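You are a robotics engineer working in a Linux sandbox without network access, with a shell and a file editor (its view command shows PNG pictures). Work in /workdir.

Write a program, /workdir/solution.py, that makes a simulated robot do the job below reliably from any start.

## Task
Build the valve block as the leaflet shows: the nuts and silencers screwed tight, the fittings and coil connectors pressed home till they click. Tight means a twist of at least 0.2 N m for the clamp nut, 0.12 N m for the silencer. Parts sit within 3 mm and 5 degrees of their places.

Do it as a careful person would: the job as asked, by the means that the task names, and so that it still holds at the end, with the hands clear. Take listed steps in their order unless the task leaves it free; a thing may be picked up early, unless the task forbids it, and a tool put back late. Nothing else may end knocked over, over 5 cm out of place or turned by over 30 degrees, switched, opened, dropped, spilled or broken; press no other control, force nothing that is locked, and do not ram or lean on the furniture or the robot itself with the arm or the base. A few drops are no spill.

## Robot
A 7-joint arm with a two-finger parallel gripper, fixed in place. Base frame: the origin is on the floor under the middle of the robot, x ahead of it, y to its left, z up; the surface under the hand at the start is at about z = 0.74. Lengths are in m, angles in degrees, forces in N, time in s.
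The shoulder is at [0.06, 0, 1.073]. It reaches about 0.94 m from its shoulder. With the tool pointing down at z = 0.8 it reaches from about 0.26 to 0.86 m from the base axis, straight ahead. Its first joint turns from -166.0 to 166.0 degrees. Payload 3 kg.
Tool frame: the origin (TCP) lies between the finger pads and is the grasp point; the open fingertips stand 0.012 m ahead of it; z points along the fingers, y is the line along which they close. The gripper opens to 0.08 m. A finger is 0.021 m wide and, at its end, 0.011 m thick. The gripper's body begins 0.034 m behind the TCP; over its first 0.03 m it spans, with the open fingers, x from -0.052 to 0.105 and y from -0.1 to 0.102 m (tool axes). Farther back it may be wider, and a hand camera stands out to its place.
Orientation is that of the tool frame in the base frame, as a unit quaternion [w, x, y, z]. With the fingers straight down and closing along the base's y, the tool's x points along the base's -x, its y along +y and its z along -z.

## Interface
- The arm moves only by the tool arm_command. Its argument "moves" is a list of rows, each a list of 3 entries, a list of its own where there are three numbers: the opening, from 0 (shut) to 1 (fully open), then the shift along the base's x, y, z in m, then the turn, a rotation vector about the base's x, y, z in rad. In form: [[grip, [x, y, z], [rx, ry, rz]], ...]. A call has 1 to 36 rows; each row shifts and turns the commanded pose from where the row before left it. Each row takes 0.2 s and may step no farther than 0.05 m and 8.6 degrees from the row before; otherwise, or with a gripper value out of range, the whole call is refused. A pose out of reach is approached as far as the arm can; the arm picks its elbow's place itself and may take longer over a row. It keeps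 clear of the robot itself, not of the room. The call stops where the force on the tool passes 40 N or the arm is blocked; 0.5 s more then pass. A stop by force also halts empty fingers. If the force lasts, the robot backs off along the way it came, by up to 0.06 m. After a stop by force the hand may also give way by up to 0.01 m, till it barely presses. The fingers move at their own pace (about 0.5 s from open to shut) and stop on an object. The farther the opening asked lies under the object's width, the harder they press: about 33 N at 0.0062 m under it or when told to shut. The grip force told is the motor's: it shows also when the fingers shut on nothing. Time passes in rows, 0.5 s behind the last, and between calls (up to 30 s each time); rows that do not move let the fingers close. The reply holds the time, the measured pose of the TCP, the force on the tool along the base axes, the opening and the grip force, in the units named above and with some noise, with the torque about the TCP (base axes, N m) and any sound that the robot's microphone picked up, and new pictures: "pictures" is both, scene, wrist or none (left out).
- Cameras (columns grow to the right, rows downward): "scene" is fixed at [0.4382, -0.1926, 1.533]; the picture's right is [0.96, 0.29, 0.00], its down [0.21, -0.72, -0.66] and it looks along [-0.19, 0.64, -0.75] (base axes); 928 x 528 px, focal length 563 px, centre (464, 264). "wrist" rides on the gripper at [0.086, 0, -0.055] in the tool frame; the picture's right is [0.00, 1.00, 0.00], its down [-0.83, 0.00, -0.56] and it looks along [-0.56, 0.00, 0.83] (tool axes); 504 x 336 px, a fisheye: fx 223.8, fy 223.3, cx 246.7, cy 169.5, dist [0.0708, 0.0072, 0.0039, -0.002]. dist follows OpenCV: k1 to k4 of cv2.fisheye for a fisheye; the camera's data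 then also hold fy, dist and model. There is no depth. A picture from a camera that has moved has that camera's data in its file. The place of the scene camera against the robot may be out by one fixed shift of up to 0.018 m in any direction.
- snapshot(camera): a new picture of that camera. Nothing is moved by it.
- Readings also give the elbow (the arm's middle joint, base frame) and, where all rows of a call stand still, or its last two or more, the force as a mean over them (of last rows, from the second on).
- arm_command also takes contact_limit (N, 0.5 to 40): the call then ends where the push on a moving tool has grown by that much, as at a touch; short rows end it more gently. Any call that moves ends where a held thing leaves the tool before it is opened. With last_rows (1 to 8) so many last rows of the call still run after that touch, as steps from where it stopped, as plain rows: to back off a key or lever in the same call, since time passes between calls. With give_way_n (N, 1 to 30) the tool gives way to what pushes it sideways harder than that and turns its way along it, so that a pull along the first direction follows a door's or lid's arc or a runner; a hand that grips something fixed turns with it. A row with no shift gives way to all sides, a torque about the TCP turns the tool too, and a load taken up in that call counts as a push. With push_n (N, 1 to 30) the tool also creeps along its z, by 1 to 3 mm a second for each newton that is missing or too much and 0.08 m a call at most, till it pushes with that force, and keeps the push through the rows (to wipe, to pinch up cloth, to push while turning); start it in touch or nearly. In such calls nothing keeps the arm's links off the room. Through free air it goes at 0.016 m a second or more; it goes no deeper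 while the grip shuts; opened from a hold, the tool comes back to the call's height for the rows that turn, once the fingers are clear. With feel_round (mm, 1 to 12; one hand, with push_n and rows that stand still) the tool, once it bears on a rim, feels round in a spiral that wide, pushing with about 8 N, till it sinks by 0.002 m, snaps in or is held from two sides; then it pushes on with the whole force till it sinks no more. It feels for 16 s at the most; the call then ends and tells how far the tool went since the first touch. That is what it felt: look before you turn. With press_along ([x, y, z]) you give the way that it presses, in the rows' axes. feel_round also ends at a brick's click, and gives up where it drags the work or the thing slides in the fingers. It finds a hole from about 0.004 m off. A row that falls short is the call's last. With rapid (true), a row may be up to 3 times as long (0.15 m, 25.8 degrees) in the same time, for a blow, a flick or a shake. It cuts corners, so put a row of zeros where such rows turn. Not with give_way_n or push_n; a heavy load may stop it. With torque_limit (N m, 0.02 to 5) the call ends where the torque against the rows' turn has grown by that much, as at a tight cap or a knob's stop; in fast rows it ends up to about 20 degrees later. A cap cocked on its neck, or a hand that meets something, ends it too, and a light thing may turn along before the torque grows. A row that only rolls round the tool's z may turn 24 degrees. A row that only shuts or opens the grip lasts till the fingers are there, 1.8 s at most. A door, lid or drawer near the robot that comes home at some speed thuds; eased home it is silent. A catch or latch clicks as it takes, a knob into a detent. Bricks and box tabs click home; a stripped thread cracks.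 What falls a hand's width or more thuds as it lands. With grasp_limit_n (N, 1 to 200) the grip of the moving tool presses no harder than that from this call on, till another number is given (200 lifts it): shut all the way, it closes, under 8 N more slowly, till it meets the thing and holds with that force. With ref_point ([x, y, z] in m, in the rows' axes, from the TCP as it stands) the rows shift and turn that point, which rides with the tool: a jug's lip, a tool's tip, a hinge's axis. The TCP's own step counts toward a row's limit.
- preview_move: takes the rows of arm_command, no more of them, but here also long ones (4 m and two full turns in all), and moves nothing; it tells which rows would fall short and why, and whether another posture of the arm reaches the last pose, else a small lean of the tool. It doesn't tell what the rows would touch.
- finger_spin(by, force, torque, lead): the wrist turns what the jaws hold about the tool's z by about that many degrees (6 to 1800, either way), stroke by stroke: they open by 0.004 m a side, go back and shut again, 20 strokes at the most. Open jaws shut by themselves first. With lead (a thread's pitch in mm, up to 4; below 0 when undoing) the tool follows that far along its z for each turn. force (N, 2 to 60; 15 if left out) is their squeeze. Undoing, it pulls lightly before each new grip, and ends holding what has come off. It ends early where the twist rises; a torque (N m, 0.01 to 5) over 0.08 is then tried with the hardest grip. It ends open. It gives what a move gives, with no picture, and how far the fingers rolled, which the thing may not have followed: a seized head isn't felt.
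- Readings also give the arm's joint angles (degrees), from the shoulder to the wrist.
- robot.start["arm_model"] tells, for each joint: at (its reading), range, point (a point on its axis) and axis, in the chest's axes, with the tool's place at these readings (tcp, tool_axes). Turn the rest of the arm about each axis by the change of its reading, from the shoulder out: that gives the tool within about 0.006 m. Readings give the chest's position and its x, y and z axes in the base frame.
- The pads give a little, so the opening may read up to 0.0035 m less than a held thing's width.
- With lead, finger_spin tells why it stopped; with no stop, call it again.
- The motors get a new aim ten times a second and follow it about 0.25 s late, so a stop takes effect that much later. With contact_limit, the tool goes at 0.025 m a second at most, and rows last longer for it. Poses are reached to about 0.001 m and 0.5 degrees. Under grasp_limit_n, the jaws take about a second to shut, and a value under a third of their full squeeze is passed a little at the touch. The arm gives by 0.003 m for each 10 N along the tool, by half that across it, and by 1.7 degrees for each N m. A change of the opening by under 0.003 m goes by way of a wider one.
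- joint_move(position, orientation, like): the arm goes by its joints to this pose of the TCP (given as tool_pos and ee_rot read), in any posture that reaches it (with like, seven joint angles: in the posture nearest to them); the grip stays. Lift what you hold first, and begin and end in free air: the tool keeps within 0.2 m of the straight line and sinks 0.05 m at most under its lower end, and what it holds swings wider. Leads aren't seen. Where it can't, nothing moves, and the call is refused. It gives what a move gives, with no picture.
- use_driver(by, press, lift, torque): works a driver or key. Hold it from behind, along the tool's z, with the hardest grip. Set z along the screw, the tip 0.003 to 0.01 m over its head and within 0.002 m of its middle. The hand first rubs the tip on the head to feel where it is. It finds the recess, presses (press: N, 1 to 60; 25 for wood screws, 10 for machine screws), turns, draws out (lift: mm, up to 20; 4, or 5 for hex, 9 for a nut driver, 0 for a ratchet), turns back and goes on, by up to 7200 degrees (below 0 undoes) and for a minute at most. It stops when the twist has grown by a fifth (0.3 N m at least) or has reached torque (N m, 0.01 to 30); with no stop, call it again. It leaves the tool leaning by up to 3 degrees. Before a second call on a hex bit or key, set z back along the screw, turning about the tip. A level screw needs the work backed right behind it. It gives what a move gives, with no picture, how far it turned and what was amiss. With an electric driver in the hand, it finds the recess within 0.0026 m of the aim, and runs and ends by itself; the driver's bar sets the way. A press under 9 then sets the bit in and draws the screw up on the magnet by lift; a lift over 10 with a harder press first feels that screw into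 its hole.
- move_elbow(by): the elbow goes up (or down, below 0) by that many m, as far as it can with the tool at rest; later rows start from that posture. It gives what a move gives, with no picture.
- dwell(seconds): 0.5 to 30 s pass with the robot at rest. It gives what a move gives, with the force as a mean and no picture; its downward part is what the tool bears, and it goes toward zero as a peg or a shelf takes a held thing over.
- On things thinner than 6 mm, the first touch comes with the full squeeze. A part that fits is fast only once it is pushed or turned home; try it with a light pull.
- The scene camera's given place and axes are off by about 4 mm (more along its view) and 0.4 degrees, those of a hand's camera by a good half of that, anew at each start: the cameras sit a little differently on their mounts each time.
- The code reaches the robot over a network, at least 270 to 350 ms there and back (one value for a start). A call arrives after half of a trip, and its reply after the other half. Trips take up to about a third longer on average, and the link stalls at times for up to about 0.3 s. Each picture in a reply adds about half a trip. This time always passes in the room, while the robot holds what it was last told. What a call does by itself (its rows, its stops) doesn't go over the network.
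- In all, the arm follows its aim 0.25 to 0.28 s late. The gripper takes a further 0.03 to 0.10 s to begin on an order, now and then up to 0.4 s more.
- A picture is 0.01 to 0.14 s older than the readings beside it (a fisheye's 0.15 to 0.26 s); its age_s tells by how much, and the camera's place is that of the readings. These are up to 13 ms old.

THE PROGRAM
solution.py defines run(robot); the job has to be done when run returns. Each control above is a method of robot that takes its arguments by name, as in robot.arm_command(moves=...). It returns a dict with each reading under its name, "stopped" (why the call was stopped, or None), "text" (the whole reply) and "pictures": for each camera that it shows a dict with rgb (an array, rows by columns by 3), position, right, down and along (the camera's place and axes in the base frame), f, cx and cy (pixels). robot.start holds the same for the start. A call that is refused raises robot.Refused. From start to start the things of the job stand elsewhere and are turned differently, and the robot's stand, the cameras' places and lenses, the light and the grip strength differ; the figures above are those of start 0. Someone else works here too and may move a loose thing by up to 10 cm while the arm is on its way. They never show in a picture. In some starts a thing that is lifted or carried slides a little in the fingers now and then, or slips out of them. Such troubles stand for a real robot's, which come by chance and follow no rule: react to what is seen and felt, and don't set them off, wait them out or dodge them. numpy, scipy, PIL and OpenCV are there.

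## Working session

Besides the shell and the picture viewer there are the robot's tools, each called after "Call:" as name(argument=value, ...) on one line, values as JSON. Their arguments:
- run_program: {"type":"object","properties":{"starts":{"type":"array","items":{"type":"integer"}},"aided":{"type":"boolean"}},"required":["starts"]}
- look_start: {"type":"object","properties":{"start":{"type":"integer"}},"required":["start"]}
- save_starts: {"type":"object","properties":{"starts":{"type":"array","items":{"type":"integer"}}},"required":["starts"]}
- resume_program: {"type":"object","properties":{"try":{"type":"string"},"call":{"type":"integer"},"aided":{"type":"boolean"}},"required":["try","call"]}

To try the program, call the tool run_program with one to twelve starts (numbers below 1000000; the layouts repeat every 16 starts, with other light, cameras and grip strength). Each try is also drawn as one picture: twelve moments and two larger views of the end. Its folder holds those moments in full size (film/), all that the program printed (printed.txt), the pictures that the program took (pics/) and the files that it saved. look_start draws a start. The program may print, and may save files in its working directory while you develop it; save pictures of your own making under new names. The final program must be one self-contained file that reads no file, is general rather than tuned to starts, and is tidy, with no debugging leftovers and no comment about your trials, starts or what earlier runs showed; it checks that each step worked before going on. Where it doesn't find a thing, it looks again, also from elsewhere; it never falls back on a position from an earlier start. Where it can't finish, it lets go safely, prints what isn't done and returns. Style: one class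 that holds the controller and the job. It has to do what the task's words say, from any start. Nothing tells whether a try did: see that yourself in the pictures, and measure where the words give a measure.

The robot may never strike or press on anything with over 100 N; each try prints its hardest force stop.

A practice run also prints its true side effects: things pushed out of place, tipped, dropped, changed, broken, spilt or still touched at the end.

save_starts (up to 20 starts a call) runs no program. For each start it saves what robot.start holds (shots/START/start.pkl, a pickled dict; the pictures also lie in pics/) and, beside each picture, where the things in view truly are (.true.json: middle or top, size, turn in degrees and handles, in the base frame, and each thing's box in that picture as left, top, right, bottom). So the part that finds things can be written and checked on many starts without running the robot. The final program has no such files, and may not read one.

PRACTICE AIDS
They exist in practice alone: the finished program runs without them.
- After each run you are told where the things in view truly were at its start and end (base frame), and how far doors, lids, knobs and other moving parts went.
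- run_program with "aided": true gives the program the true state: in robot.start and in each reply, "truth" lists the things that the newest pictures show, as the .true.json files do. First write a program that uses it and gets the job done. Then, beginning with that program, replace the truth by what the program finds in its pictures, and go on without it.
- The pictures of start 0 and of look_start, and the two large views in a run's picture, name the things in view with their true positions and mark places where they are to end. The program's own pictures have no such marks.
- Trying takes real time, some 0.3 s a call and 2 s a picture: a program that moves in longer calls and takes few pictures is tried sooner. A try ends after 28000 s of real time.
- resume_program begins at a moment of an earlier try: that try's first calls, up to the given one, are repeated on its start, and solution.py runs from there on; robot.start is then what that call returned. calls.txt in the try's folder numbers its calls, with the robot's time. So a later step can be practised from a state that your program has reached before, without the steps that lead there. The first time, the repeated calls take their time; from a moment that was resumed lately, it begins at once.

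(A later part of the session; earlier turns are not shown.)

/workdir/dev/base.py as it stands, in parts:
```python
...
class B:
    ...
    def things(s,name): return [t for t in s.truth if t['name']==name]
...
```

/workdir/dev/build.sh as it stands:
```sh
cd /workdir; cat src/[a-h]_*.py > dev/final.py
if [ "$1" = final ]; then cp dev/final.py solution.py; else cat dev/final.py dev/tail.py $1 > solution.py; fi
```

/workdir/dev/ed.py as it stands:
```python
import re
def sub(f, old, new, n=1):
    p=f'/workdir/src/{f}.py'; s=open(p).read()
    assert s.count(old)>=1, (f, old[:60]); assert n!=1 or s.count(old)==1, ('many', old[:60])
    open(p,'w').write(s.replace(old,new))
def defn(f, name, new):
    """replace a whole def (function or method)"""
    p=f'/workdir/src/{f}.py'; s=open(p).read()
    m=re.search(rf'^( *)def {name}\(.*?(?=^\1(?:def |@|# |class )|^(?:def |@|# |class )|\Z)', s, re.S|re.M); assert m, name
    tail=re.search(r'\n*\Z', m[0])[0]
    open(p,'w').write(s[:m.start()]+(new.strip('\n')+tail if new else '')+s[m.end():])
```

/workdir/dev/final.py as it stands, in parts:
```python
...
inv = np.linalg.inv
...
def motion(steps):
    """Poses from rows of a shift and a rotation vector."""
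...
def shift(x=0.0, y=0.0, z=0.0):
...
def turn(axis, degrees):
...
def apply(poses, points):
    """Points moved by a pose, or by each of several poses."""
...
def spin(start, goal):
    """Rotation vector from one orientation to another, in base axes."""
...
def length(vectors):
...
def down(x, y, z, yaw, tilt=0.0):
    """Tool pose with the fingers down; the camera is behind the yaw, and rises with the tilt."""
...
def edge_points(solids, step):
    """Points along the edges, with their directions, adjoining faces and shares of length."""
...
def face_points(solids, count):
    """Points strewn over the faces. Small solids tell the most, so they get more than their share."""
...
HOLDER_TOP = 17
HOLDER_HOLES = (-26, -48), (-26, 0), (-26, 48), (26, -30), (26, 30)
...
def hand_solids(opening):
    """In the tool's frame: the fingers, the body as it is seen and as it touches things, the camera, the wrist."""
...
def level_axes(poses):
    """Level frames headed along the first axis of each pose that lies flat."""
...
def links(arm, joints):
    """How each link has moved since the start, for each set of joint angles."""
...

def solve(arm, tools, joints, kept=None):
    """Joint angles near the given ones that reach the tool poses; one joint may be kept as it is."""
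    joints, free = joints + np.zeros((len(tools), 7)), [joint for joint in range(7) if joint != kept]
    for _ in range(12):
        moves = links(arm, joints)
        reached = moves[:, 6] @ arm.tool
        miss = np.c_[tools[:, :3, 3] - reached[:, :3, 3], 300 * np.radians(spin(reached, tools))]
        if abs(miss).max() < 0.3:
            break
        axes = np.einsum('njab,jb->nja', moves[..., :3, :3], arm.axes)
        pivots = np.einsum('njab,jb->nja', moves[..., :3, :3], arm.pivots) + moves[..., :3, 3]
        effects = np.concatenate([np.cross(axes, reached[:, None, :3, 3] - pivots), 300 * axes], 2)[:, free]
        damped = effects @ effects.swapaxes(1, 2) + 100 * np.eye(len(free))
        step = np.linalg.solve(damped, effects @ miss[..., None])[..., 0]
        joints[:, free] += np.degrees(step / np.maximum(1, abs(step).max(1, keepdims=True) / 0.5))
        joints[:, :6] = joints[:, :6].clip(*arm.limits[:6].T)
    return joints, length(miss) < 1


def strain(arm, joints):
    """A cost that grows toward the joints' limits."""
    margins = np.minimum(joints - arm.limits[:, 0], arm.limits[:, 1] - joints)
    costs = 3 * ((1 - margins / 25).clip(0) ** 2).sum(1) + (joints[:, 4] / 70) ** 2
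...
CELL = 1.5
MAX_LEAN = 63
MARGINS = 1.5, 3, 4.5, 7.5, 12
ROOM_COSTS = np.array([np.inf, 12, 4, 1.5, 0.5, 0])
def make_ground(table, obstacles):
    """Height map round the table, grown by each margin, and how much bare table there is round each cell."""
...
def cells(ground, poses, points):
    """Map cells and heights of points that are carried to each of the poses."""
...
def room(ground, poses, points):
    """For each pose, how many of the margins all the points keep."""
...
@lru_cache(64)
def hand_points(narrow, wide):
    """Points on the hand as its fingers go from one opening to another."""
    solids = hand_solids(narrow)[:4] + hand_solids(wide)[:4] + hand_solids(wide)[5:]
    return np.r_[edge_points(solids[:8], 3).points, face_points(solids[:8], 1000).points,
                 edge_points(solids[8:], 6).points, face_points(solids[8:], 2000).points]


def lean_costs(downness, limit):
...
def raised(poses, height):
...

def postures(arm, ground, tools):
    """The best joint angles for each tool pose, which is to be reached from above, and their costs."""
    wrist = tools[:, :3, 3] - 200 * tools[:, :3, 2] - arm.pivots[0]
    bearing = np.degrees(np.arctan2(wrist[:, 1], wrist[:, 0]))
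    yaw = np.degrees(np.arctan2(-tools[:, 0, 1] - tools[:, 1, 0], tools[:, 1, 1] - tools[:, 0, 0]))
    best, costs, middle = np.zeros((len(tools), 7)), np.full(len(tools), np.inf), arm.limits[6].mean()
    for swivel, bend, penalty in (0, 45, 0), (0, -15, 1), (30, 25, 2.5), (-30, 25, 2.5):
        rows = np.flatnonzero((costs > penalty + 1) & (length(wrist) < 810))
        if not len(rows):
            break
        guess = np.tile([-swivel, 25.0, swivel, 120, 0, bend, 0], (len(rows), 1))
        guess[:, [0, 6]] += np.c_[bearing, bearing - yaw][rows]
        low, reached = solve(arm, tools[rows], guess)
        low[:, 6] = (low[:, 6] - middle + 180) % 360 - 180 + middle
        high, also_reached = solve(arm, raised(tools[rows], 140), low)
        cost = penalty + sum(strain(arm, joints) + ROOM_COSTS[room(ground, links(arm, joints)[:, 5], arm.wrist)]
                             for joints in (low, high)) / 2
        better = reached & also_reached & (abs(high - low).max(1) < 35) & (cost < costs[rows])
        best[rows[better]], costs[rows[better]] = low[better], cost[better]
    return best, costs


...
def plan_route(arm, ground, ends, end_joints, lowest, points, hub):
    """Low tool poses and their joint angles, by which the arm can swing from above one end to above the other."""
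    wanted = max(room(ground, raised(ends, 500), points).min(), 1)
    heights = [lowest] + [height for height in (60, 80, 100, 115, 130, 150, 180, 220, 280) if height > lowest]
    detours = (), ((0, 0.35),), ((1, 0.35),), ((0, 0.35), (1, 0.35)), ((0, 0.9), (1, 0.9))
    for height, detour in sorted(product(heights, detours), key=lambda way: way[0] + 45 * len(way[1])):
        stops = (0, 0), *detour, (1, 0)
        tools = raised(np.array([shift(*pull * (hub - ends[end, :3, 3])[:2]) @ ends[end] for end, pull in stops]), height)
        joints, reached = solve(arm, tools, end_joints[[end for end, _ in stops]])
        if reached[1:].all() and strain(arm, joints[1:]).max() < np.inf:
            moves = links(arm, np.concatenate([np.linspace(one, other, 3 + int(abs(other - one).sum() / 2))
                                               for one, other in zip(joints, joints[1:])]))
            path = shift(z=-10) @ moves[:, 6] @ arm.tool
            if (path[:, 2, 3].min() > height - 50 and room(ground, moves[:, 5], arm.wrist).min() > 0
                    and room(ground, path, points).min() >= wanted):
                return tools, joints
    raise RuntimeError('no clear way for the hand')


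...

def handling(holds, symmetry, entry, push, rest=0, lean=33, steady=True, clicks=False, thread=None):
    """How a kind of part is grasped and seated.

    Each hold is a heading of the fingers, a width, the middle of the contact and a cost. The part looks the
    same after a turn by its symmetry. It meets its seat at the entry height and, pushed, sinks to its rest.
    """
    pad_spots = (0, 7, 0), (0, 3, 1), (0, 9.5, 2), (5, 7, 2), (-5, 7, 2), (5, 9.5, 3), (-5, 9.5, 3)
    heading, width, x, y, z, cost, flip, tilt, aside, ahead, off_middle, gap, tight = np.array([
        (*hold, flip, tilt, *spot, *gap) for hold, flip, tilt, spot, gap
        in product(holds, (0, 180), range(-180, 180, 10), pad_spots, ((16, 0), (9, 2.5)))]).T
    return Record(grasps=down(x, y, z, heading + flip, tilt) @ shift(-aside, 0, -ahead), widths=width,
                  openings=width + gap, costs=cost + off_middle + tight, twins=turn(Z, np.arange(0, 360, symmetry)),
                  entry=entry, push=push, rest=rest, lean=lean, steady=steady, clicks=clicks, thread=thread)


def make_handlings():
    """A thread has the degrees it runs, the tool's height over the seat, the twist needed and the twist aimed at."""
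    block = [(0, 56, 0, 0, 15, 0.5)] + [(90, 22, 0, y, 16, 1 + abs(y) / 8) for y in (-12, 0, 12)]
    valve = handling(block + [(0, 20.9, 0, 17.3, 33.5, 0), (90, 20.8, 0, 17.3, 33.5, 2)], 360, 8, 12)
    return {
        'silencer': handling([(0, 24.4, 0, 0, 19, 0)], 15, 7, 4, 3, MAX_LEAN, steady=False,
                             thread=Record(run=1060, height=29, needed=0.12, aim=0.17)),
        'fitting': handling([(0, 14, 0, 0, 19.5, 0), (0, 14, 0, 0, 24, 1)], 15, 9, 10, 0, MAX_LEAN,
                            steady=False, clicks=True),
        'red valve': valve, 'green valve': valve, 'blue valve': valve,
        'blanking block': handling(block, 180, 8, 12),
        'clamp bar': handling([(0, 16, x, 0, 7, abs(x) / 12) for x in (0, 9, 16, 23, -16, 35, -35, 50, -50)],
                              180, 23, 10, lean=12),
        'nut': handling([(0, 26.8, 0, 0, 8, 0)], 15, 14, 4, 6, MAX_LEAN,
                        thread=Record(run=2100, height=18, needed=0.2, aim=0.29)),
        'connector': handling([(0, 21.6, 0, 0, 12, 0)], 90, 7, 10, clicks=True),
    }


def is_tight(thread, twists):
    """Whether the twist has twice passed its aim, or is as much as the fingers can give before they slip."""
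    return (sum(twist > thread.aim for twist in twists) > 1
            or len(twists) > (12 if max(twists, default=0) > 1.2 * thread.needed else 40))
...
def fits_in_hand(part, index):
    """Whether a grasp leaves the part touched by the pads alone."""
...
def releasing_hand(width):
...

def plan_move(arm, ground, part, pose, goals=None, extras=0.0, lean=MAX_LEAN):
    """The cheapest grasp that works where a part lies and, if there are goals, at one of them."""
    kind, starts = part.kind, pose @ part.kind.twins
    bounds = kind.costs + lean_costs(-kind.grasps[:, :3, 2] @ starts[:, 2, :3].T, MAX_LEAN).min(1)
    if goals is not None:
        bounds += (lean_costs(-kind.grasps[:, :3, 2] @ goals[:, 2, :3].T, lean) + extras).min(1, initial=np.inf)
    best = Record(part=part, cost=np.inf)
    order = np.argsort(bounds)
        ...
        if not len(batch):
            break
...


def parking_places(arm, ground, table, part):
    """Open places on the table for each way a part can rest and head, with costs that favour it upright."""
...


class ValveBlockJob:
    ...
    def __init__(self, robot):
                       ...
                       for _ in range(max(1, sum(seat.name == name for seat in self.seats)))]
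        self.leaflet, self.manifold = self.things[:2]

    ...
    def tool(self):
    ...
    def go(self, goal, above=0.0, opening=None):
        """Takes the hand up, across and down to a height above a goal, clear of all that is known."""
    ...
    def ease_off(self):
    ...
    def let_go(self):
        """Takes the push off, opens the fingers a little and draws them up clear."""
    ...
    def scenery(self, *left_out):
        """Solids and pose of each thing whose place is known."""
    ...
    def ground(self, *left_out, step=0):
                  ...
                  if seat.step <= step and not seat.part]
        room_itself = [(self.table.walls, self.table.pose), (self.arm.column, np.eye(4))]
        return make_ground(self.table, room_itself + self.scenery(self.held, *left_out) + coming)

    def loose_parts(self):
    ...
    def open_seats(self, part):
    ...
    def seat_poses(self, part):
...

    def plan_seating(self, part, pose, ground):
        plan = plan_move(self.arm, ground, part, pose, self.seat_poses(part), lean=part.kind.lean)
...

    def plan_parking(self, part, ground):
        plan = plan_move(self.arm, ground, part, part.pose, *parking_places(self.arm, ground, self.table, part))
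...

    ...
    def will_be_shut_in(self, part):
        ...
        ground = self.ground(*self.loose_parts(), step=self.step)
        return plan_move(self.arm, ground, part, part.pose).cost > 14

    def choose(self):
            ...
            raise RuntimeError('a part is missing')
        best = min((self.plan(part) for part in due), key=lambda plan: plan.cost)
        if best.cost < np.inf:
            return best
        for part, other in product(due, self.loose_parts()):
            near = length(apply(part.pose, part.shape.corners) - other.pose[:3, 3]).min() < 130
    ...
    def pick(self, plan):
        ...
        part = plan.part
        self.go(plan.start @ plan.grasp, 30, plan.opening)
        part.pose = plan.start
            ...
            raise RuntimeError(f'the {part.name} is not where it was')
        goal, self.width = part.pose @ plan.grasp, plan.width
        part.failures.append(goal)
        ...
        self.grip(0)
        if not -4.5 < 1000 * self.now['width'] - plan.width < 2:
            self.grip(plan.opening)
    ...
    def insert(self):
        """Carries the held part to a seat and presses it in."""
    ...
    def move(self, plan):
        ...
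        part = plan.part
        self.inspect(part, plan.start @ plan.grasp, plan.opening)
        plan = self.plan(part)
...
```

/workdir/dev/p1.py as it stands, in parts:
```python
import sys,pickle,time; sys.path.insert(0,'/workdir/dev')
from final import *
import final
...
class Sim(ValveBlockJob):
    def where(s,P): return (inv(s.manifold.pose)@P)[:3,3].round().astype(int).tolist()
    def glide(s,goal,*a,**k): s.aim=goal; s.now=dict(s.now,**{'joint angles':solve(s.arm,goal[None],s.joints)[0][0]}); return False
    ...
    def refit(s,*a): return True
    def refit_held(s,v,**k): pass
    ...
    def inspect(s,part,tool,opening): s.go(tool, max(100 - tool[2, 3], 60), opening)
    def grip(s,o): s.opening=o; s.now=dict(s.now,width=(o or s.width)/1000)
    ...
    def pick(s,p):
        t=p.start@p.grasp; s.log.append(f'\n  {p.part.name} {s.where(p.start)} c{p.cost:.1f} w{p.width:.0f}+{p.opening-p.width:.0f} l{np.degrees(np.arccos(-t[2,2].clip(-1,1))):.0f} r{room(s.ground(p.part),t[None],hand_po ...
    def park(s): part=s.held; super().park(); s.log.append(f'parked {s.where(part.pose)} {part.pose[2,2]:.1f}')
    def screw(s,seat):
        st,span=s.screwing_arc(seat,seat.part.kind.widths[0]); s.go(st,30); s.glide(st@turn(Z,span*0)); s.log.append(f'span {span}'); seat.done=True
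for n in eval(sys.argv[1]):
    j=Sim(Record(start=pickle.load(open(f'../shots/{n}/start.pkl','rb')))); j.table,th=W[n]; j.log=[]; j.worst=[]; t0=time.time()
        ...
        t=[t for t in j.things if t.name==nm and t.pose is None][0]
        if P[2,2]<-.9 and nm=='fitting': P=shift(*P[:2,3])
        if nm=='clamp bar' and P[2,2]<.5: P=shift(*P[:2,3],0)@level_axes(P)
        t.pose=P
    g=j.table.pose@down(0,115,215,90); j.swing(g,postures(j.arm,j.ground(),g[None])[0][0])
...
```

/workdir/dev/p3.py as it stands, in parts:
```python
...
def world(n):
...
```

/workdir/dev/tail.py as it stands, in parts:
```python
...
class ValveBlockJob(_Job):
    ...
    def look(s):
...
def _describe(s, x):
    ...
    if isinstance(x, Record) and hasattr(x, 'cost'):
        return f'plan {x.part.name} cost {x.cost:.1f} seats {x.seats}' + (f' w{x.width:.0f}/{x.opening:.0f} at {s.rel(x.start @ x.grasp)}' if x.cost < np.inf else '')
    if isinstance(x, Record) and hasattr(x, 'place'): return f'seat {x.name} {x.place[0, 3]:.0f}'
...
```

Call:
run_program(starts=[9], aided=true)

```text
start 9: the program ran to its end; ended at 106 s after 43 calls; force stops 0; side effects: none; picture: runs/022_start9/film.png
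truly, at the start (base frame, m): solenoid valve middle [0.5, 0.583, 0.763], turned 177.0 degrees; solenoid valve middle [0.542, 0.384, 0.763], turned -114.0 degrees; blanking block middle [0.572, 0.521, 0.753], turned 41.0 degrees; solenoid valve middle [0.283, 0.471, 0.763], turned 129.0 degrees; clamp bar middle [0.456, 0.276, 0.757], turned -91.0 degrees; clamp nut middle [0.551, 0.081, 0.748], turned -152.0 degrees; clamp nut middle [0.508, 0.16, 0.748], turned 161.0 degrees; silencer middle [0.5, -0.014, 0.763], turned 34.0 degrees; silencer middle [0.632, -0.028, 0.763], turned -116.0 degrees; push-in fitting middle [0.546, 0.228, 0.756], turned 67.0 degrees; push-in fitting middle [0.234, 0.097, 0.756], turned 4.0 degrees; push-in fitting middle [0.529, 0.337, 0.756], turned -32.0 degrees; coil connector middle [0.375, 0.562, 0.753], turned -92.0 degrees; coil connector middle [0.511, 0.271, 0.753], turned -17.0 degrees; coil connector middle [0.351, 0.487, 0.753], turned -33.0 degrees; valve manifold middle [0.34, 0.265, 0.78], turned -90.0 degrees
truly, at the end (base frame, m): solenoid valve middle [0.542, 0.384, 0.763], turned -114.0 degrees; clamp bar middle [0.456, 0.276, 0.757], turned -91.0 degrees; clamp nut middle [0.551, 0.081, 0.748], turned -152.0 degrees; clamp nut middle [0.508, 0.16, 0.748], turned 161.0 degrees; silencer middle [0.5, -0.014, 0.763], turned 34.0 degrees; silencer middle [0.632, -0.028, 0.763], turned -116.0 degrees; push-in fitting middle [0.546, 0.228, 0.756], turned 67.0 degrees; push-in fitting middle [0.234, 0.097, 0.756], turned 4.0 degrees; push-in fitting middle [0.529, 0.337, 0.756], turned -32.0 degrees; coil connector middle [0.511, 0.271, 0.753], turned -17.0 degrees; valve manifold middle [0.34, 0.265, 0.78], turned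 -90.0 degrees; parts holder middle [0.365, 0.02, 0.748], turned -90.0 degrees; wooden rest middle [0.456, 0.276, 0.746], turned -91.0 degrees; leaflet middle [0.713, 0.24, 0.873], turned -94.0 degrees
a0 [26 -6 4 158 1 28 -46] err [0.3 -0.5 -0.0] [0.1 0.1 -0.1] None t 65
a1 [25 3 4 158 -0 19 -45] err [-0.4 -1.0 0.3] [0.1 0.1 0.0] None t 67
a2 [25 -3 5 167 1 16 -46] err [-0.5 -0.9 0.5] [0.2 -0.0 0.0] None t 69
a3 [-33 -31 83 170 68 34 -90] err [0.2 -0.1 0.3] [0.2 -0.0 -0.1] None t 73
a roll 90 [-35 -44 88 169 77 45 -4] err [-0.8 -0.3 -0.3] [0.1 -0.0 -0.5] None t 76
a roll -180 [-23 -18 69 172 51 22 -170] err [-0.9 -0.7 -0.7] [0.1 -0.0 0.4] None t 79
a roll 90 [-33 -32 83 170 68 34 -89] err [-0.7 -0.3 0.2] [-0.2 -0.1 -0.4] None t 81
a4 [-22 -42 70 171 61 45 -85] err [-0.1 0.4 -0.9] [-0.2 -0.1 0.0] None t 82
a5 [-46 -33 84 154 52 43 -82] err [-0.2 -0.7 0.4] [-0.3 -0.0 0.0] None t 85
flip [-31 16 70 147 150 -31 -45] [ True]
flip [-31 17 70 147 149 -32 -43] err [0.0 0.2 -0.1] [-0.1 0.1 -0.2] None t 94
flip [-21 20 61 148 141 -28 -35] err [-0.6 0.8 0.3] [-0.1 0.1 -0.2] None t 96
flip roll 90 [-4 15 41 145 157 -25 37] err [-0.7 0.5 0.4] [-0.0 0.2 -0.4] None t 98
flip roll -180 [-29 25 71 150 129 -31 -113] err [-0.6 0.3 -0.1] [0.0 -0.1 0.2] None t 101
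flip roll 90 [-12 16 50 146 151 -26 -46] err [1.1 -0.0 0.3] [0.1 -0.1 -0.3] None t 103
flip [-25 10 60 145 162 -31 -58] err [-0.9 0.4 -0.2] [0.0 0.0 0.0] None t 105
  ! the arm fell short
```

```bash
cd /workdir/dev; export OMP_NUM_THREADS=1
python3 - <<'E'
from ed import *
defn('f_arm','solve','''
def solve(arm, tools, joints, kept=None):
    """Joint angles near the given ones that reach the tool poses; one joint may be kept as it is."""
    joints = joints + np.zeros((len(tools), 7))
    lowest, highest = np.r_[arm.limits[:6] + (5.5, -5.5), [(-np.inf, np.inf)]].T
    for _ in range(12):
        moves = links(arm, joints)
        reached = moves[:, 6] @ arm.tool
        miss = np.c_[tools[:, :3, 3] - reached[:, :3, 3], 300 * np.radians(spin(reached, tools))]
        if abs(miss).max() < 0.3:
            break
        axes = np.einsum('njab,jb->nja', moves[..., :3, :3], arm.axes)
        pivots = np.einsum('njab,jb->nja', moves[..., :3, :3], arm.pivots) + moves[..., :3, 3]
        effects = np.concatenate([np.cross(axes, reached[:, None, :3, 3] - pivots), 300 * axes], 2)
        effects *= (np.arange(7) != kept)[:, None]
        for _ in range(2):
            step = np.linalg.solve(effects @ effects.swapaxes(1, 2) + 100 * np.eye(7), effects @ miss[..., None])
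            effects *= np.where(step < 0, (joints > lowest)[..., None], (joints < highest)[..., None])
        step = step[..., 0] / np.maximum(1, abs(step).max(1) / 0.5)
        joints = (joints + np.degrees(step)).clip(lowest, highest)
    return joints, length(miss) < 1
''')
sub('f_arm','MAX_LEAN = 63\n','''MAX_LEAN = 52
POSTURES = (  # joint angles to start from, the joint that is kept, and a cost
    ((0, 25, 0, 120, 0, 45, 0), 2, 0),
    ((0, 25, 0, 120, 0, -15, 0), 2, 1),
    ((-30, 25, 30, 120, 0, 25, 0), 2, 2.5),
    ((30, 25, -30, 120, 0, 25, 0), 2, 2.5),
    ((-65, -35, 85, 165, 80, 35, -45), 4, 3))
''')
defn('f_arm','postures','''
def postures(arm, ground, tools):
    """The best joint angles for each tool pose, which is to be reached from above, and their costs."""
    wrist = tools[:, :3, 3] - 200 * tools[:, :3, 2] - arm.pivots[0]
    bearing = np.degrees(np.arctan2(wrist[:, 1], wrist[:, 0]))
    yaw = np.degrees(np.arctan2(-tools[:, 0, 1] - tools[:, 1, 0], tools[:, 1, 1] - tools[:, 0, 0]))
    headings = np.c_[bearing, np.zeros((len(tools), 5)), bearing - yaw]
    best, costs, middle = np.zeros((len(tools), 7)), np.full(len(tools), np.inf), arm.limits[6].mean()
    for guess, kept, penalty in POSTURES:
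        rows = np.flatnonzero((costs > penalty + 1) & (length(wrist) < (810 if kept == 2 else 360)))
        if len(rows):
            low, reached = solve(arm, tools[rows], headings[rows] + guess, kept)
            low[:, 6] = (low[:, 6] - middle + 180) % 360 - 180 + middle
            high, also_reached = solve(arm, raised(tools[rows], 140), low)
            cost = penalty + sum(strain(arm, joints) + ROOM_COSTS[room(ground, links(arm, joints)[:, 5], arm.wrist)]
                                 for joints in (low, high)) / 2
            better = reached & also_reached & (abs(high - low)[:, 3:].max(1) < 35) & (cost < costs[rows])
            best[rows[better]], costs[rows[better]] = low[better], cost[better]
    return best, costs
''')
defn('f_arm','rate','''
def rate(arm, ground, tools, hands, extras=0.0, lean=MAX_LEAN, cap=np.inf):
    """Costs of the likeliest tool poses, a row of them for each hand.

    They are infinite where the hand touches something, is out of reach or would cost more than the cap.
    """
    costs = lean_costs(-tools[..., 2, 2], lean) + extras
    for row, poses, points in zip(costs, tools, hands):
        uphill = np.float32(poses[row < cap, 2])
        row[row < cap] += np.where((uphill[:, :3] @ points.T).min(1) + uphill[:, 3] > 1.5, 0, np.inf)
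        row[np.argsort(row)[80:]] = np.inf
        row[row < cap] += ROOM_COSTS[room(ground, poses[row < cap], points)]
    costs[costs < cap] += postures(arm, ground, tools[costs < cap])[1]
    return np.where(costs < cap, costs, np.inf)
''')
defn('f_arm','hand_points','''
def hand_points(narrow, wide):
    """Points on the hand as its fingers go from one opening to another."""
    solids = hand_solids(narrow)[:4] + hand_solids(wide)[:4] + hand_solids(wide)[5:]
    return np.float32(np.r_[edge_points(solids[:8], 3).points, face_points(solids[:8], 1000).points,
                            edge_points(solids[8:], 6).points, face_points(solids[8:], 2000).points])
''')
sub('f_arm',"""        tools = raised(np.array([shift(*pull * (hub - ends[end, :3, 3])[:2]) @ ends[end] for end, pull in stops]), height)
""","""        tools = np.array([shift(*pull * (hub - ends[end, :3, 3])[:2]) @ ends[end] for end, pull in stops])
        tools = raised(tools, height)
""")

defn('g_plan','handling','''
def handling(holds, symmetry, entry, push, rest=0, lean=33, steady=True, clicks=False, thread=None):
    """How a kind of part is grasped and seated.

    Each hold is the axis along which the fingers close, a width, the middle of the contact and a cost. The
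    part looks the same after a turn by its symmetry. The hand may come askew to flat sides, which then turn
    square between the fingers. The part meets its seat at the entry height and, pushed, sinks to its rest.
    """
    holds = [(*middle, *90 * np.cross(Y, axis), width, cost) for axis, width, middle, cost in holds]
    pad_spots = (0, 7, 0), (0, 3, 1), (0, 9.5, 2), (5, 7, 2), (-5, 7, 2), (5, 9.5, 3), (-5, 9.5, 3)
    gaps = [(16, 0, 0), (9, 0, 2.5), (5, 0, 7)] + [(16, skew, 18) for skew in (-20, 20) if symmetry > 15]
    table = np.array([(*hold, flip, tilt, *spot, *gap) for hold, flip, tilt, spot, gap
                      in product(holds, (0, 180), range(-180, 180, 10), pad_spots, gaps)])
    width, cost, flip, tilt, aside, ahead, off_middle, gap, skew, awkward = table.T[6:]
    contacts, pads = motion(table[:, :6]) @ down(0, 0, 0, flip, tilt), shift(-aside, 0, -ahead)
    return Record(grasps=contacts @ pads, approaches=contacts @ turn(X, skew) @ pads, square=skew == 0,
                  widths=width, openings=width + gap, costs=cost + off_middle + awkward,
                  twins=turn(Z, np.arange(0, 360, symmetry)), entry=entry, push=push, rest=rest, lean=lean,
                  steady=steady, clicks=clicks, thread=thread)
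''')
defn('g_plan','make_handlings','''
def make_handlings():
    """A thread has the degrees it runs, the tool's height over the seat, the twist needed and the twist aimed at."""
    block = [(Y, 56, (0, 0, 15), 0.5), (Z, 26.2, (0, -12, 13), 4), (X, 22, (0, 0, 20), 4)]
    block += [(X, 22, (0, y, 16), 1 + abs(y) / 8) for y in (-12, 0, 12)]
    valve = handling(block + [(Y, 20.9, (0, 17.3, 33.5), 0), (X, 20.8, (0, 17.3, 33.5), 2)], 360, 8, 12)
    bar = [(Y, 16, (x, 0, 7), abs(x) / 12) for x in (0, 9, 16, 23, -16, 35, -35, 50, -50)]
    bar += [(Y, 16, (x, 0, 8.5), 4) for x in (0, 16, -16)] + [(Z, 9.7, (x, 0, 5), abs(x) / 12) for x in (0, 30, -30)]
    silencer = [(Y, 24.4, (0, 0, 19), 0), (Y, 18.6, (0, 0, 34), 6), (Z, 46.5, (0, 0, 23), 9)]
    fitting = [(Y, 14, (0, 0, 19.5), 0), (Y, 14, (0, 0, 24), 1), (Z, 32, (0, 0, 16), 9)]
    return {
        'silencer': handling(silencer, 15, 7, 4, 3, MAX_LEAN, steady=False,
                             thread=Record(run=1060, height=29, needed=0.12, aim=0.17)),
        'fitting': handling(fitting, 15, 9, 10, 0, MAX_LEAN, steady=False, clicks=True),
        'red valve': valve, 'green valve': valve, 'blue valve': valve,
        'blanking block': handling(block, 180, 8, 12),
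        'clamp bar': handling(bar, 180, 23, 10, lean=12),
        'nut': handling([(Y, 26.8, (0, 0, 8), 0), (Z, 16, (0, 0, 8), 9)], 15, 14, 4, 6, MAX_LEAN,
                        thread=Record(run=2100, height=18, needed=0.2, aim=0.29)),
        'connector': handling([(Y, 21.6, (0, 0, 12), 0), (Z, 26, (0, 0, 13), 9)], 90, 7, 10, clicks=True),
    }
''')
defn('g_plan','plan_move','''
def least_lean(grasps, poses, limit, extras=0.0):
    """For each grasp, the least that its lean costs with the part at any of the poses."""
    ways, index = np.unique(grasps[:, :3, 2].round(4), axis=0, return_inverse=True)
    return (lean_costs(-ways @ poses[:, 2, :3].T, limit) + extras).min(1, initial=np.inf)[index.ravel()]


def plan_move(arm, ground, part, pose, goals=None, extras=0.0, lean=MAX_LEAN, cap=np.inf):
    """The cheapest grasp that works where a part lies and, if there are goals, at one of them."""
    kind, starts = part.kind, pose @ part.kind.twins
    ahead = np.zeros(len(kind.costs)) if goals is None else least_lean(kind.grasps, goals, lean, extras)
    bounds = kind.costs + least_lean(kind.approaches, starts, MAX_LEAN) + ahead
    best, order = Record(part=part, cost=np.inf), np.argsort(bounds)
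    for batch in np.split(order, range(24, len(order), 24)):
        batch = batch[bounds[batch] < cap - 0.7]
        if not len(batch):
            break
        hands = [hand_points(round(kind.widths[index]), round(kind.openings[index])) for index in batch]
        tools = starts @ kind.approaches[batch, None]
        repeats = sum((length(tools[..., :3, 3] - failed[:3, 3]) < 8) & (abs(tools[..., :3, 1] @ failed[:3, 1]) > 0.9)
                      for failed in part.failures)
        picks = rate(arm, ground, tools, hands, kind.costs[batch, None] + 8 * repeats, cap=cap)
        costs = np.where(picks.min(1) + ahead[batch] < cap, picks.min(1), np.inf)
        fit = [row for row in np.flatnonzero(costs < cap) if fits_in_hand(part, batch[row])]
        if fit and goals is not None:
            costs[fit] = rate(arm, ground, goals @ kind.grasps[batch[fit], None],
                              map(releasing_hand, kind.widths[batch[fit]]), costs[fit, None] + extras, lean, cap).min(1)
        if fit and costs[fit].min() < cap:
            row = fit[costs[fit].argmin()]
            index, cap = batch[row], costs[row]
            best = Record(part=part, cost=cap, start=starts[picks[row].argmin()], square=kind.square[index],
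                          approach=kind.approaches[index], grasp=kind.grasps[index],
                          width=kind.widths[index], opening=kind.openings[index])
    return best
''')
defn('g_plan','parking_places','''
def set_on(height, poses, corners):
    """Poses moved up or down till the lowest of some corners is at a height."""
    return shift(z=height - apply(poses, corners)[..., 2].min(-1)) @ poses


def table_places(arm, ground, table, part):
    """Open places for each way a part can rest and head, with costs that favour it upright.

    Each is a pose at which the part is let go, perhaps tipped a little, and the pose into which it falls.
    """
    across, along = np.meshgrid(np.linspace(-0.4, 0.4, 21) * table.width, np.arange(40, 0.7 * table.depth, 25))
    spots = (table.pose @ shift(across.T, along.T)).reshape(3, -1, 4, 4)
    awkward = ((length(spots[..., :2, 3] - arm.pivots[0, :2]) - 520) / 120) ** 2
    corners, outline = part.shape.corners, part.shape.edges.points[::len(part.shape.edges.points) // 40]
    for rest, yaw in product(part.shape.rests[0 if part.kind.steady else 1:], range(0, 360, 30)):
        ends = spots @ turn(Z, yaw) @ rest
        space = ground.space[cells(ground, ends, outline)[0]].min(-1)
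        crowding = np.where(space > 10, 250 / (space + 1), np.inf) + awkward
        best = range(3), crowding.argmin(1)
        width, depth, height = np.ptp(apply(rest, corners), axis=0)
        tips = [(X, 0)] + [(axis, tip) for axis, base in ((X, depth), (Y, width)) for tip in (-30, -20, 20, 30)
                           if abs(tip) < 0.8 * np.degrees(np.arctan2(base, height))]
        for axis, tip in tips:
            releases = set_on(0, spots[best] @ turn(Z, yaw) @ turn(axis, tip) @ rest, corners)
            yield from zip(releases, ends[best], crowding[best] + 25 * (1 - rest[2, 2]) + abs(tip) / 4)


def holder_places(ground, holder, part):
    """The like for a part that has no foot to stand on, with its stub in a free hole of the holder."""
    shoulder = np.concatenate([body.corners for body in part.shape.solids[1:]])
    for hole in HOLDER_HOLES:
        frames = holder.pose @ shift(*hole) @ turn(Z, np.arange(0, 360, 30))
        ends = set_on(HOLDER_TOP, frames, shoulder)
        if room(ground, shift(z=14) @ ends[:1], part.shape.edges.points)[0] > 2:
            for tip in range(-20, 21, 10):
                releases = set_on(HOLDER_TOP, frames @ turn(Y, tip) @ shift(z=-3.7), shoulder)
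                yield from zip(releases, ends, [5 + abs(tip) / 4] * len(ends))
''')

sub('h_job',"self.leaflet, self.manifold = self.things[:2]","self.leaflet, self.manifold, self.holder = self.things[:3]")
sub('h_job',"""        room_itself = [(self.table.walls, self.table.pose), (self.arm.column, np.eye(4))]
        return make_ground(self.table, room_itself + self.scenery(self.held, *left_out) + coming)
""","""        fixed = [(self.table.walls, self.table.pose), (self.arm.column, np.eye(4))]
        if self.leaflet.pose is not None:
            fixed.append((self.leaflet.shape.solids, self.leaflet.pose @ shift(y=-8)))
        return make_ground(self.table, fixed + self.scenery(self.held, *left_out) + coming)
""")
defn('h_job','plan_seating','''
    def parking_places(self, part, ground):
        """Poses to let a part go at, the poses it then takes, and their costs."""
        places = list(table_places(self.arm, ground, self.table, part))
        if not part.kind.steady and self.holder.pose is not None:
            places += holder_places(ground, self.holder, part)
        return map(np.array, zip(*places))

    def plan_seating(self, part, pose, ground, cap=np.inf):
        plan = plan_move(self.arm, ground, part, pose, self.seat_poses(part), lean=part.kind.lean, cap=cap)
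        plan.seats = plan.cost < np.inf and plan.square
        return plan
''')
defn('h_job','plan_parking','''
    def plan_parking(self, part, ground, cap):
        releases, _, costs = self.parking_places(part, ground)
        plan = plan_move(self.arm, ground, part, part.pose, releases, costs + 12, cap=cap)
        plan.seats = False
        return plan
''')
defn('h_job','plan','''
    def plan(self, part, *left_out, cap=np.inf):
        """How to take a part: straight to its seat if it is due and that goes well, else to an open place."""
        ground, due = self.ground(part, *left_out), self.open_seats(part)[0].step == self.step
        seating = self.plan_seating(part, part.pose, ground, cap if due else 0)
        if seating.cost < 22:
            return seating
        return min(seating, self.plan_parking(part, ground, min(seating.cost, cap)), key=lambda plan: plan.cost)
''')
sub('h_job',"plan_move(self.arm, ground, part, part.pose).cost > 14","plan_move(self.arm, ground, part, part.pose, cap=14).cost == np.inf")
sub('h_job',"""        best = min((self.plan(part) for part in due), key=lambda plan: plan.cost)
        if best.cost < np.inf:
            return best
""","""        for cap in 12, np.inf:
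            best = min((self.plan(part, cap=cap) for part in due), key=lambda plan: plan.cost)
            if best.cost < np.inf:
                return best
""")
sub('h_job',"self.go(plan.start @ plan.grasp, 30, plan.opening)","self.go(plan.start @ plan.approach, 30, plan.opening)")
sub('h_job',"goal, self.width = part.pose @ plan.grasp, plan.width","goal, self.width = part.pose @ plan.approach, plan.width")
sub('h_job',"if not -4.5 < 1000 * self.now['width'] - plan.width < 2:","if not -4.5 < 1000 * self.now['width'] - plan.width < (2 if plan.square else 9):")
sub('h_job',"self.inspect(part, plan.start @ plan.grasp, plan.opening)","self.inspect(part, plan.start @ plan.approach, plan.opening)")
defn('h_job','park','''
    def choose_place(self):
        """Where the held part is let go, how high above that the hand is sure to be clear, and how it then lies."""
        part, ground = self.held, self.ground()
        releases, ends, extras = self.parking_places(part, ground)
        later, hand = self.ground(step=self.open_seats(part)[0].step - 1), releasing_hand(self.width)
        options = []
        for spare, penalty in (0, 0), (2, 14), (6, 30), (15, 60):
            costs = rate(self.arm, ground, (shift(z=spare) @ releases @ self.grasp)[None], [hand], extras + penalty)[0]
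            for index in np.argsort(costs)[:10]:
                if costs[index] < min(options, default=(np.inf,))[0] - 6:
                    seating = min(self.plan_seating(part, ends[index], later, 30).cost, 30)
                    options.append((costs[index] + seating, spare, index))
        if not options:
            raise RuntimeError(f'no place to set the {part.name} down')
        _, spare, index = min(options)
        return releases[index], spare, ends[index]

    def park(self):
        """Sets the held part down at an open place from which it can be taken well."""
        part = self.held
        release, spare, end = self.choose_place()
        in_holder = apply(end, part.shape.corners)[:, 2].min() > 1
        self.go(shift(z=spare) @ release @ self.grasp, 25)
        view = self.look()
        if in_holder:
            before = self.holder.pose
            if not self.refit(self.holder, [view], 3):
                raise RuntimeError('the holder is not where it was')
            release, end = self.holder.pose @ inv(before) @ [release, end]
        self.refit_held(view)
        target = shift(z=spare) @ release @ self.grasp
        if not self.glide(shift(z=12) @ target, 25, contact_limit=3):
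            self.glide(shift(z=-3) @ target, 8, contact_limit=2)
        if in_holder and self.tool[2, 3] > target[2, 3] + 2.5:
            self.push(3, feel_round=3)
        if part.shape.slopes and end[2, 2] < 0.5:
            self.topple()
        self.let_go()
        part.pose = end

    def topple(self):
        """Tips the held bar from its edge onto its face with one finger, which rises as the bar does."""
        self.held = None
        self.ease_off()
        self.grip(self.width + 20)
        self.glide(set_on(12, self.aim, hand_points(30, 30)) @ shift(y=9), 15)
        for along, up in (4, 3.2), (7, 2), (-3, 20):
            self.glide(shift(z=up) @ self.aim @ shift(y=along), 12)
''')
E
sed -i 's/p.start@p.grasp/p.start@p.approach/' p1.py; sed -i 's/x.start @ x.grasp/x.start @ x.approach/' tail.py
python3 - <<'E'
s=open('p1.py').read()
s=s.replace("        if P[2,2]<-.9 and nm=='fitting': P=shift(*P[:2,3])\n        if nm=='clamp bar' and P[2,2]<.5: P=shift(*P[:2,3],0)@level_axes(P)\n","")
s=s.replace("    def park(s): part=s.held; super().park(); s.log.append(f'parked {s.where(part.pose)} {part.pose[2,2]:.1f}')","""    def choose_place(s):
        r=super().choose_place(); t=r[0]@s.grasp; s.log.append(f'release l{np.degrees(np.arccos(-t[2,2].clip(-1,1))):.0f} tip{length(spin(r[0],r[2])):.0f} sp{r[1]}'); return r
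    def topple(s): s.toppled=True
    def park(s):
        part=s.held; s.toppled=False; super().park()
        if s.toppled: part.pose=shift(*part.pose[:2,3],0)@level_axes(part.pose)
        s.log.append(f'parked {s.where(part.pose)} {part.pose[2,2]:.1f}')
    def push(s,*a,**k): pass""")
open('p1.py','w').write(s)
E
sh build.sh; (timeout 500 python3 p1.py "range(0,16,2)" > /tmp/p0.txt 2>&1 &  timeout 500 python3 p1.py "range(1,16,2)" > /tmp/p1.txt 2>&1; wait); cat /tmp/p0.txt /tmp/p1.txt | cut -c1-300
```

```text
0 92s [(21, 'clamp bar', 'PARK'), (20, 'blue valve', 'PARK'), (8, 'connector', '')] maxz 150
2 107s [(17, 'clamp bar', 'PARK'), (17, 'blanking block', 'PARK')] maxz 150
4 77s [(18, 'blue valve', 'PARK'), (25, 'clamp bar', 'PARK')] maxz 150
6 57s [(32, 'clamp bar', 'PARK'), (9, 'green valve', ''), (8, 'connector', '')] maxz 150
8 65s [(43, 'blanking block', 'PARK'), (8, 'connector', '')] maxz 180
10 79s [(24, 'clamp bar', 'PARK'), (21, 'blue valve', 'PARK')] maxz 150
1 100s [(16, 'silencer', ''), (19, 'blue valve', 'PARK'), (27, 'clamp bar', 'PARK')] maxz 180
3 16s [(99, 'a part is missing')] maxz 130
5 86s [(23, 'silencer', ''), (21, 'clamp bar', 'PARK'), (25, 'green valve', 'PARK')] maxz 150
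7 47s [(9, 'clamp bar', ''), (8, 'connector', '')] maxz 150
9 23s [(99, 'a goal is out of reach')] maxz 220
11 67s [(34, 'silencer', 'PARK'), (10, 'red valve', ''), (11, 'green valve', ''), (48, 'clamp bar', 'PARK'), (8, 'connector', ''), (99, 'no clear way for the hand')] maxz 180
13 62s [(25, 'blue valve', 'PARK')] maxz 150
15 72s [(27, 'green valve', 'PARK'), (24, 'clamp bar', 'PARK')] maxz 150
```

```bash
cd /workdir/dev; export OMP_NUM_THREADS=1
(timeout 500 python3 p1.py "[9,11]" v > /tmp/p0.txt 2>&1 &  timeout 500 python3 -m cProfile -s cumtime p1.py "[0]" > /tmp/p1.txt 2>&1; wait); cut -c1-200 /tmp/p0.txt; head -50 /tmp/p1.txt | cut -c1-150
```

```text
9 32s ^215 ^215 
  silencer [279, 160, 0] c0.6 w24+16 l0 r5 q[  0. 146.  -0.  11.] ^100 ^130 put l0 r4 ^100 span 124 ^220 
  silencer [293, 292, 0] c5.8 w24+16 l10 r5 q[  0. 118.  20.  30.] ^100 ^180 put l10 r3 FAIL a goal is out of reach
11 87s ^215 ^215 
  silencer [112, 238, 0] c1.0 w24+16 l0 r5 q[ 0. 50. -0. 59.] ^100 ^130 put l0 r4 ^100 span 124 ^115 
  silencer [237, -66, 12] c33.6 w24+16 l20 r5 PARK q[  0. 149.  -9. -19.] ^100 release l50 tip20 sp0 ^130 parked [286, -25, 8] 1.0 ^115 
  silencer [286, -25, 8] c2.0 w24+16 l0 r4 q[  0. 125.  -0.  23.] ^100 ^121 put l0 r3 ^100 span 124 ^100 
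  fitting [337, 74, 0] c0.7 w14+16 l0 r5 q[ 0. 99.  0. 36.] ^100 ^122 put l0 r4 ^100 
  fitting [136, -83, 0] c2.2 w14+16 l0 r4 q[  0. 142.   0.  14.] ^100 ^126 put l0 r5 ^115 
  fitting [93, 88, 0] c3.0 w14+16 l0 r3 q[  0. 106.  -0.  33.] ^100 ^126 put l0 r4 ^115 
  blue valve [-218, 70, 0] c1.2 w21+16 l0 r5 q[ 0. 93. -0. 40.] ^101 ^150 put l0 r5 ^119 
  blanking block [-194, -17, 0] c3.3 w22+16 l0 r5 q[  0. 109.  -0.  30.] ^100 ^130 put l0 r4 ^115 
  red valve [-305, -31, 0] c10.0 w21+16 l10 r3 q[  0. 102.  16.  30.] ^103 ^138 put l10 r3 ^150 
  green valve [-287, 29, 0] c10.7 w21+16 l20 r3 q[ 30. 103. -47.  17.] ^103 ^180 put l20 r4 ^121 
  clamp bar [-22, 150, 12] c48.3 w10+16 l1 r2 PARK q[ 0. 82. -1. 44.] ^100 release l0 tip0 sp0 ^115 parked [-255, 24, 0] 1.0 ^100 
  clamp bar [-255, 24, 0] c4.1 w16+16 l0 r5 q[ 0. 99. -0. 35.] ^100 ^115 put l0 r4 ^136 
  nut [238, 151, 0] c1.5 w27+16 l0 r5 q[ 0. 84. -0. 42.] ^100 ^118 put l0 r3 ^136 span 240 ^115 
  nut [19, -94, 0] c2.2 w27+16 l0 r4 q[  0. 142.  -0.  12.] ^100 ^118 put l0 r3 ^136 span 240 ^115 
  connector [-211, 144, 0] c1.7 w22+16 l0 r5 q[ 0. 64. -0. 52.] ^100 ^125 put l0 r3 ^136 
  connector [-248, 241, 0] c8.0 w22+16 l30 r5 q[  0.  48. -12.  24.] ^100 ^124 put l30 r3 FAIL no clear way for the hand
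0 119s [(21, 'clamp bar', 'PARK'), (20, 'blue valve', 'PARK'), (8, 'connector', '')] maxz 150
         10775856 function calls (10761151 primitive calls) in 126.516 seconds

   Ordered by: cumulative time

   ncalls  tottime  percall  cumtime  percall filename:lineno(function)
    378/1    0.009    0.000  126.517  126.517 {built-in method builtins.exec}
        1    0.002    0.002  126.517  126.517 p1.py:1(<module>)
       26    0.001    0.000  118.695    4.565 final.py:1623(advance)
       49    0.002    0.000   77.130    1.574 final.py:1348(plan)
       72    0.254    0.004   72.786    1.011 final.py:915(plan_move)
       51    0.005    0.000   61.887    1.213 final.py:1337(plan_seating)
     1023    2.623    0.003   59.277    0.058 final.py:796(rate)
       17    0.001    0.000   54.648    3.215 final.py:1613(move)
8928/8922    0.003    0.000   49.909    0.006 {built-in method builtins.min}
       16    0.000    0.000   49.908    3.119 final.py:1363(choose)
       48    0.000    0.000   49.906    1.040 final.py:1369(<genexpr>)
     1100    0.397    0.000   41.725    0.038 final.py:776(postures)
      193    0.018    0.000   37.916    0.196 final.py:1133(ground)
      193    4.185    0.022   37.826    0.196 final.py:719(make_ground)
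     3050    6.248    0.002   35.673    0.012 final.py:676(solve)
    21682   11.458    0.001   23.836    0.001 final.py:99(entry)
    20514    2.789    0.000   19.479    0.001 final.py:750(room)
   277579   17.046    0.000   17.046    0.000 {method 'reduce' of 'numpy.ufunc' objects}
       55    0.008    0.000   13.391    0.243 final.py:1064(go)
       17    0.003    0.000   11.306    0.665 p1.py:19(pick)
    20874    7.956    0.000   11.274    0.001 final.py:742(cells)
     3458    0.746    0.000   10.878    0.003 final.py:897(fits_in_hand)
       15    0.003    0.000   10.413    0.694 final.py:1490(insert)
    85761    0.237    0.000   10.377    0.000 {method 'max' of 'numpy.ndarray' objects}
    86849    0.117    0.000   10.146    0.000 _methods.py:41(_amax)
    17496    2.986    0.000    9.763    0.001 final.py:666(links)
       52    0.001    0.000    9.224    0.177 final.py:1356(will_be_shut_in)
    31293    0.091    0.000    8.512    0.000 {built-in method builtins.all}
    20880    2.891    0.000    8.402    0.000 final.py:902(<genexpr>)
    41757    0.097    0.000    8.147    0.000 einsumfunc.py:1057(einsum)
    41757    8.050    0.000    8.050    0.000 {built-in method numpy._core._multiarray_umath.c_einsum}
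    14614    3.204    0.000    7.628    0.001 final.py:54(spin)
        5    0.013    0.003    6.529    1.306 final.py:1342(plan_parking)
        1    0.000    0.000    5.946    5.946 final.py:273(make_shapes)
       13    0.004    0.000    5.854    0.450 final.py:254(make_shape)
      273    0.002    0.000    5.789    0.021 final.py:269(<genexpr>)
      260    0.092    0.000    5.787    0.022 final.py:241(probe)
     2030    0.025    0.000    5.415    0.003 {built-in method builtins.sum}
     4221    0.064    0.000    5.390    0.001 final.py:789(<genexpr>)
      520    0.333    0.001    5.198    0.010 final.py:108(in_sight)
    83406    0.212    0.000    5.135    0.000 {method 'min' of 'numpy.ndarray' objects}
    83813    0.094    0.000    4.931    0.000 _methods.py:45(_amin)
    27770    2.891    0.000    4.695    0.000 final.py:25(motion)
        2    0.000    0.000    4.427    2.213 p1.py:24(park)
```

```bash
cd /workdir/dev; export OMP_NUM_THREADS=1
cat > /tmp/a.py <<'E'
import sys; sys.path.insert(0,'/workdir/dev')
from p3 import *
j,T=world(9); g=j.ground(); arm=j.arm
tools=j.manifold.pose@down(121.3,-29.4,53,np.arange(0,360,30))
q,c=postures(arm,g,tools); print(np.c_[q,c].round())
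wrist = tools[:, :3, 3] - 200 * tools[:, :3, 2] - arm.pivots[0]
bearing = np.degrees(np.arctan2(wrist[:, 1], wrist[:, 0]))
yaw = np.degrees(np.arctan2(-tools[:, 0, 1] - tools[:, 1, 0], tools[:, 1, 1] - tools[:, 0, 0]))
headings = np.c_[bearing, np.zeros((len(tools), 5)), bearing - yaw]
low,ok=solve(arm,tools,headings+POSTURES[-1][0],4); high,ok2=solve(arm,raised(tools,140),low)
print(np.c_[low,ok,high,ok2].round()[:3]); print(arm.limits)
E
python3 /tmp/a.py &
cat > /tmp/b.py <<'E'
import sys; sys.path.insert(0,'/workdir/dev')
sys.argv=['','[]']
import p1, final, pickle
_p=final.plan_route
def pr(*a):
    try: return _p(*a)
    except RuntimeError:
        pickle.dump(a,open('/tmp/route.pkl','wb')); raise
final.plan_route=pr
sys.argv=['','[11]']
exec(open('p1.py').read().split("for n in eval")[0].replace('from final import *','from final import *;')+"for n in eval"+open('p1.py').read().split("for n in eval")[1])
E
python3 /tmp/b.py; wait
```

```text
[[ 0.  0.  0.  0.  0.  0.  0. inf]
 [ 0.  0.  0.  0.  0.  0.  0. inf]
 [ 0.  0.  0.  0.  0.  0.  0. inf]
 [ 0.  0.  0.  0.  0.  0.  0. inf]
 [ 0.  0.  0.  0.  0.  0.  0. inf]
 [ 0.  0.  0.  0.  0.  0.  0. inf]
 [ 0.  0.  0.  0.  0.  0.  0. inf]
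 [ 0.  0.  0.  0.  0.  0.  0. inf]
 [ 0.  0.  0.  0.  0.  0.  0. inf]
 [ 0.  0.  0.  0.  0.  0.  0. inf]
 [ 0.  0.  0.  0.  0.  0.  0. inf]
 [ 0.  0.  0.  0.  0.  0.  0. inf]]
[[-60. -25. 112. 166.  80.  24.  65.   1. -33. -78.  84. 168.  82.  80.
   69.   1.]
 [-60. -25. 112. 166.  80.  24.  35.   1. -33. -79.  84. 168.  82.  80.
   39.   1.]
 [-60. -25. 112. 166.  80.  24.   5.   1. -33. -79.  85. 168.  82.  80.
    9.   1.]]
[[-164.  164.]
 [ -99.   99.]
 [-164.  164.]
 [  32.  174.]
 [-164.  164.]
 [ -33.  179.]
 [-209.  119.]]
11 78s [(34, 'silencer', 'PARK'), (10, 'red valve', ''), (11, 'green valve', ''), (48, 'clamp bar', 'PARK'), (8, 'connector', ''), (99, 'no clear way for the hand')] maxz 180
```

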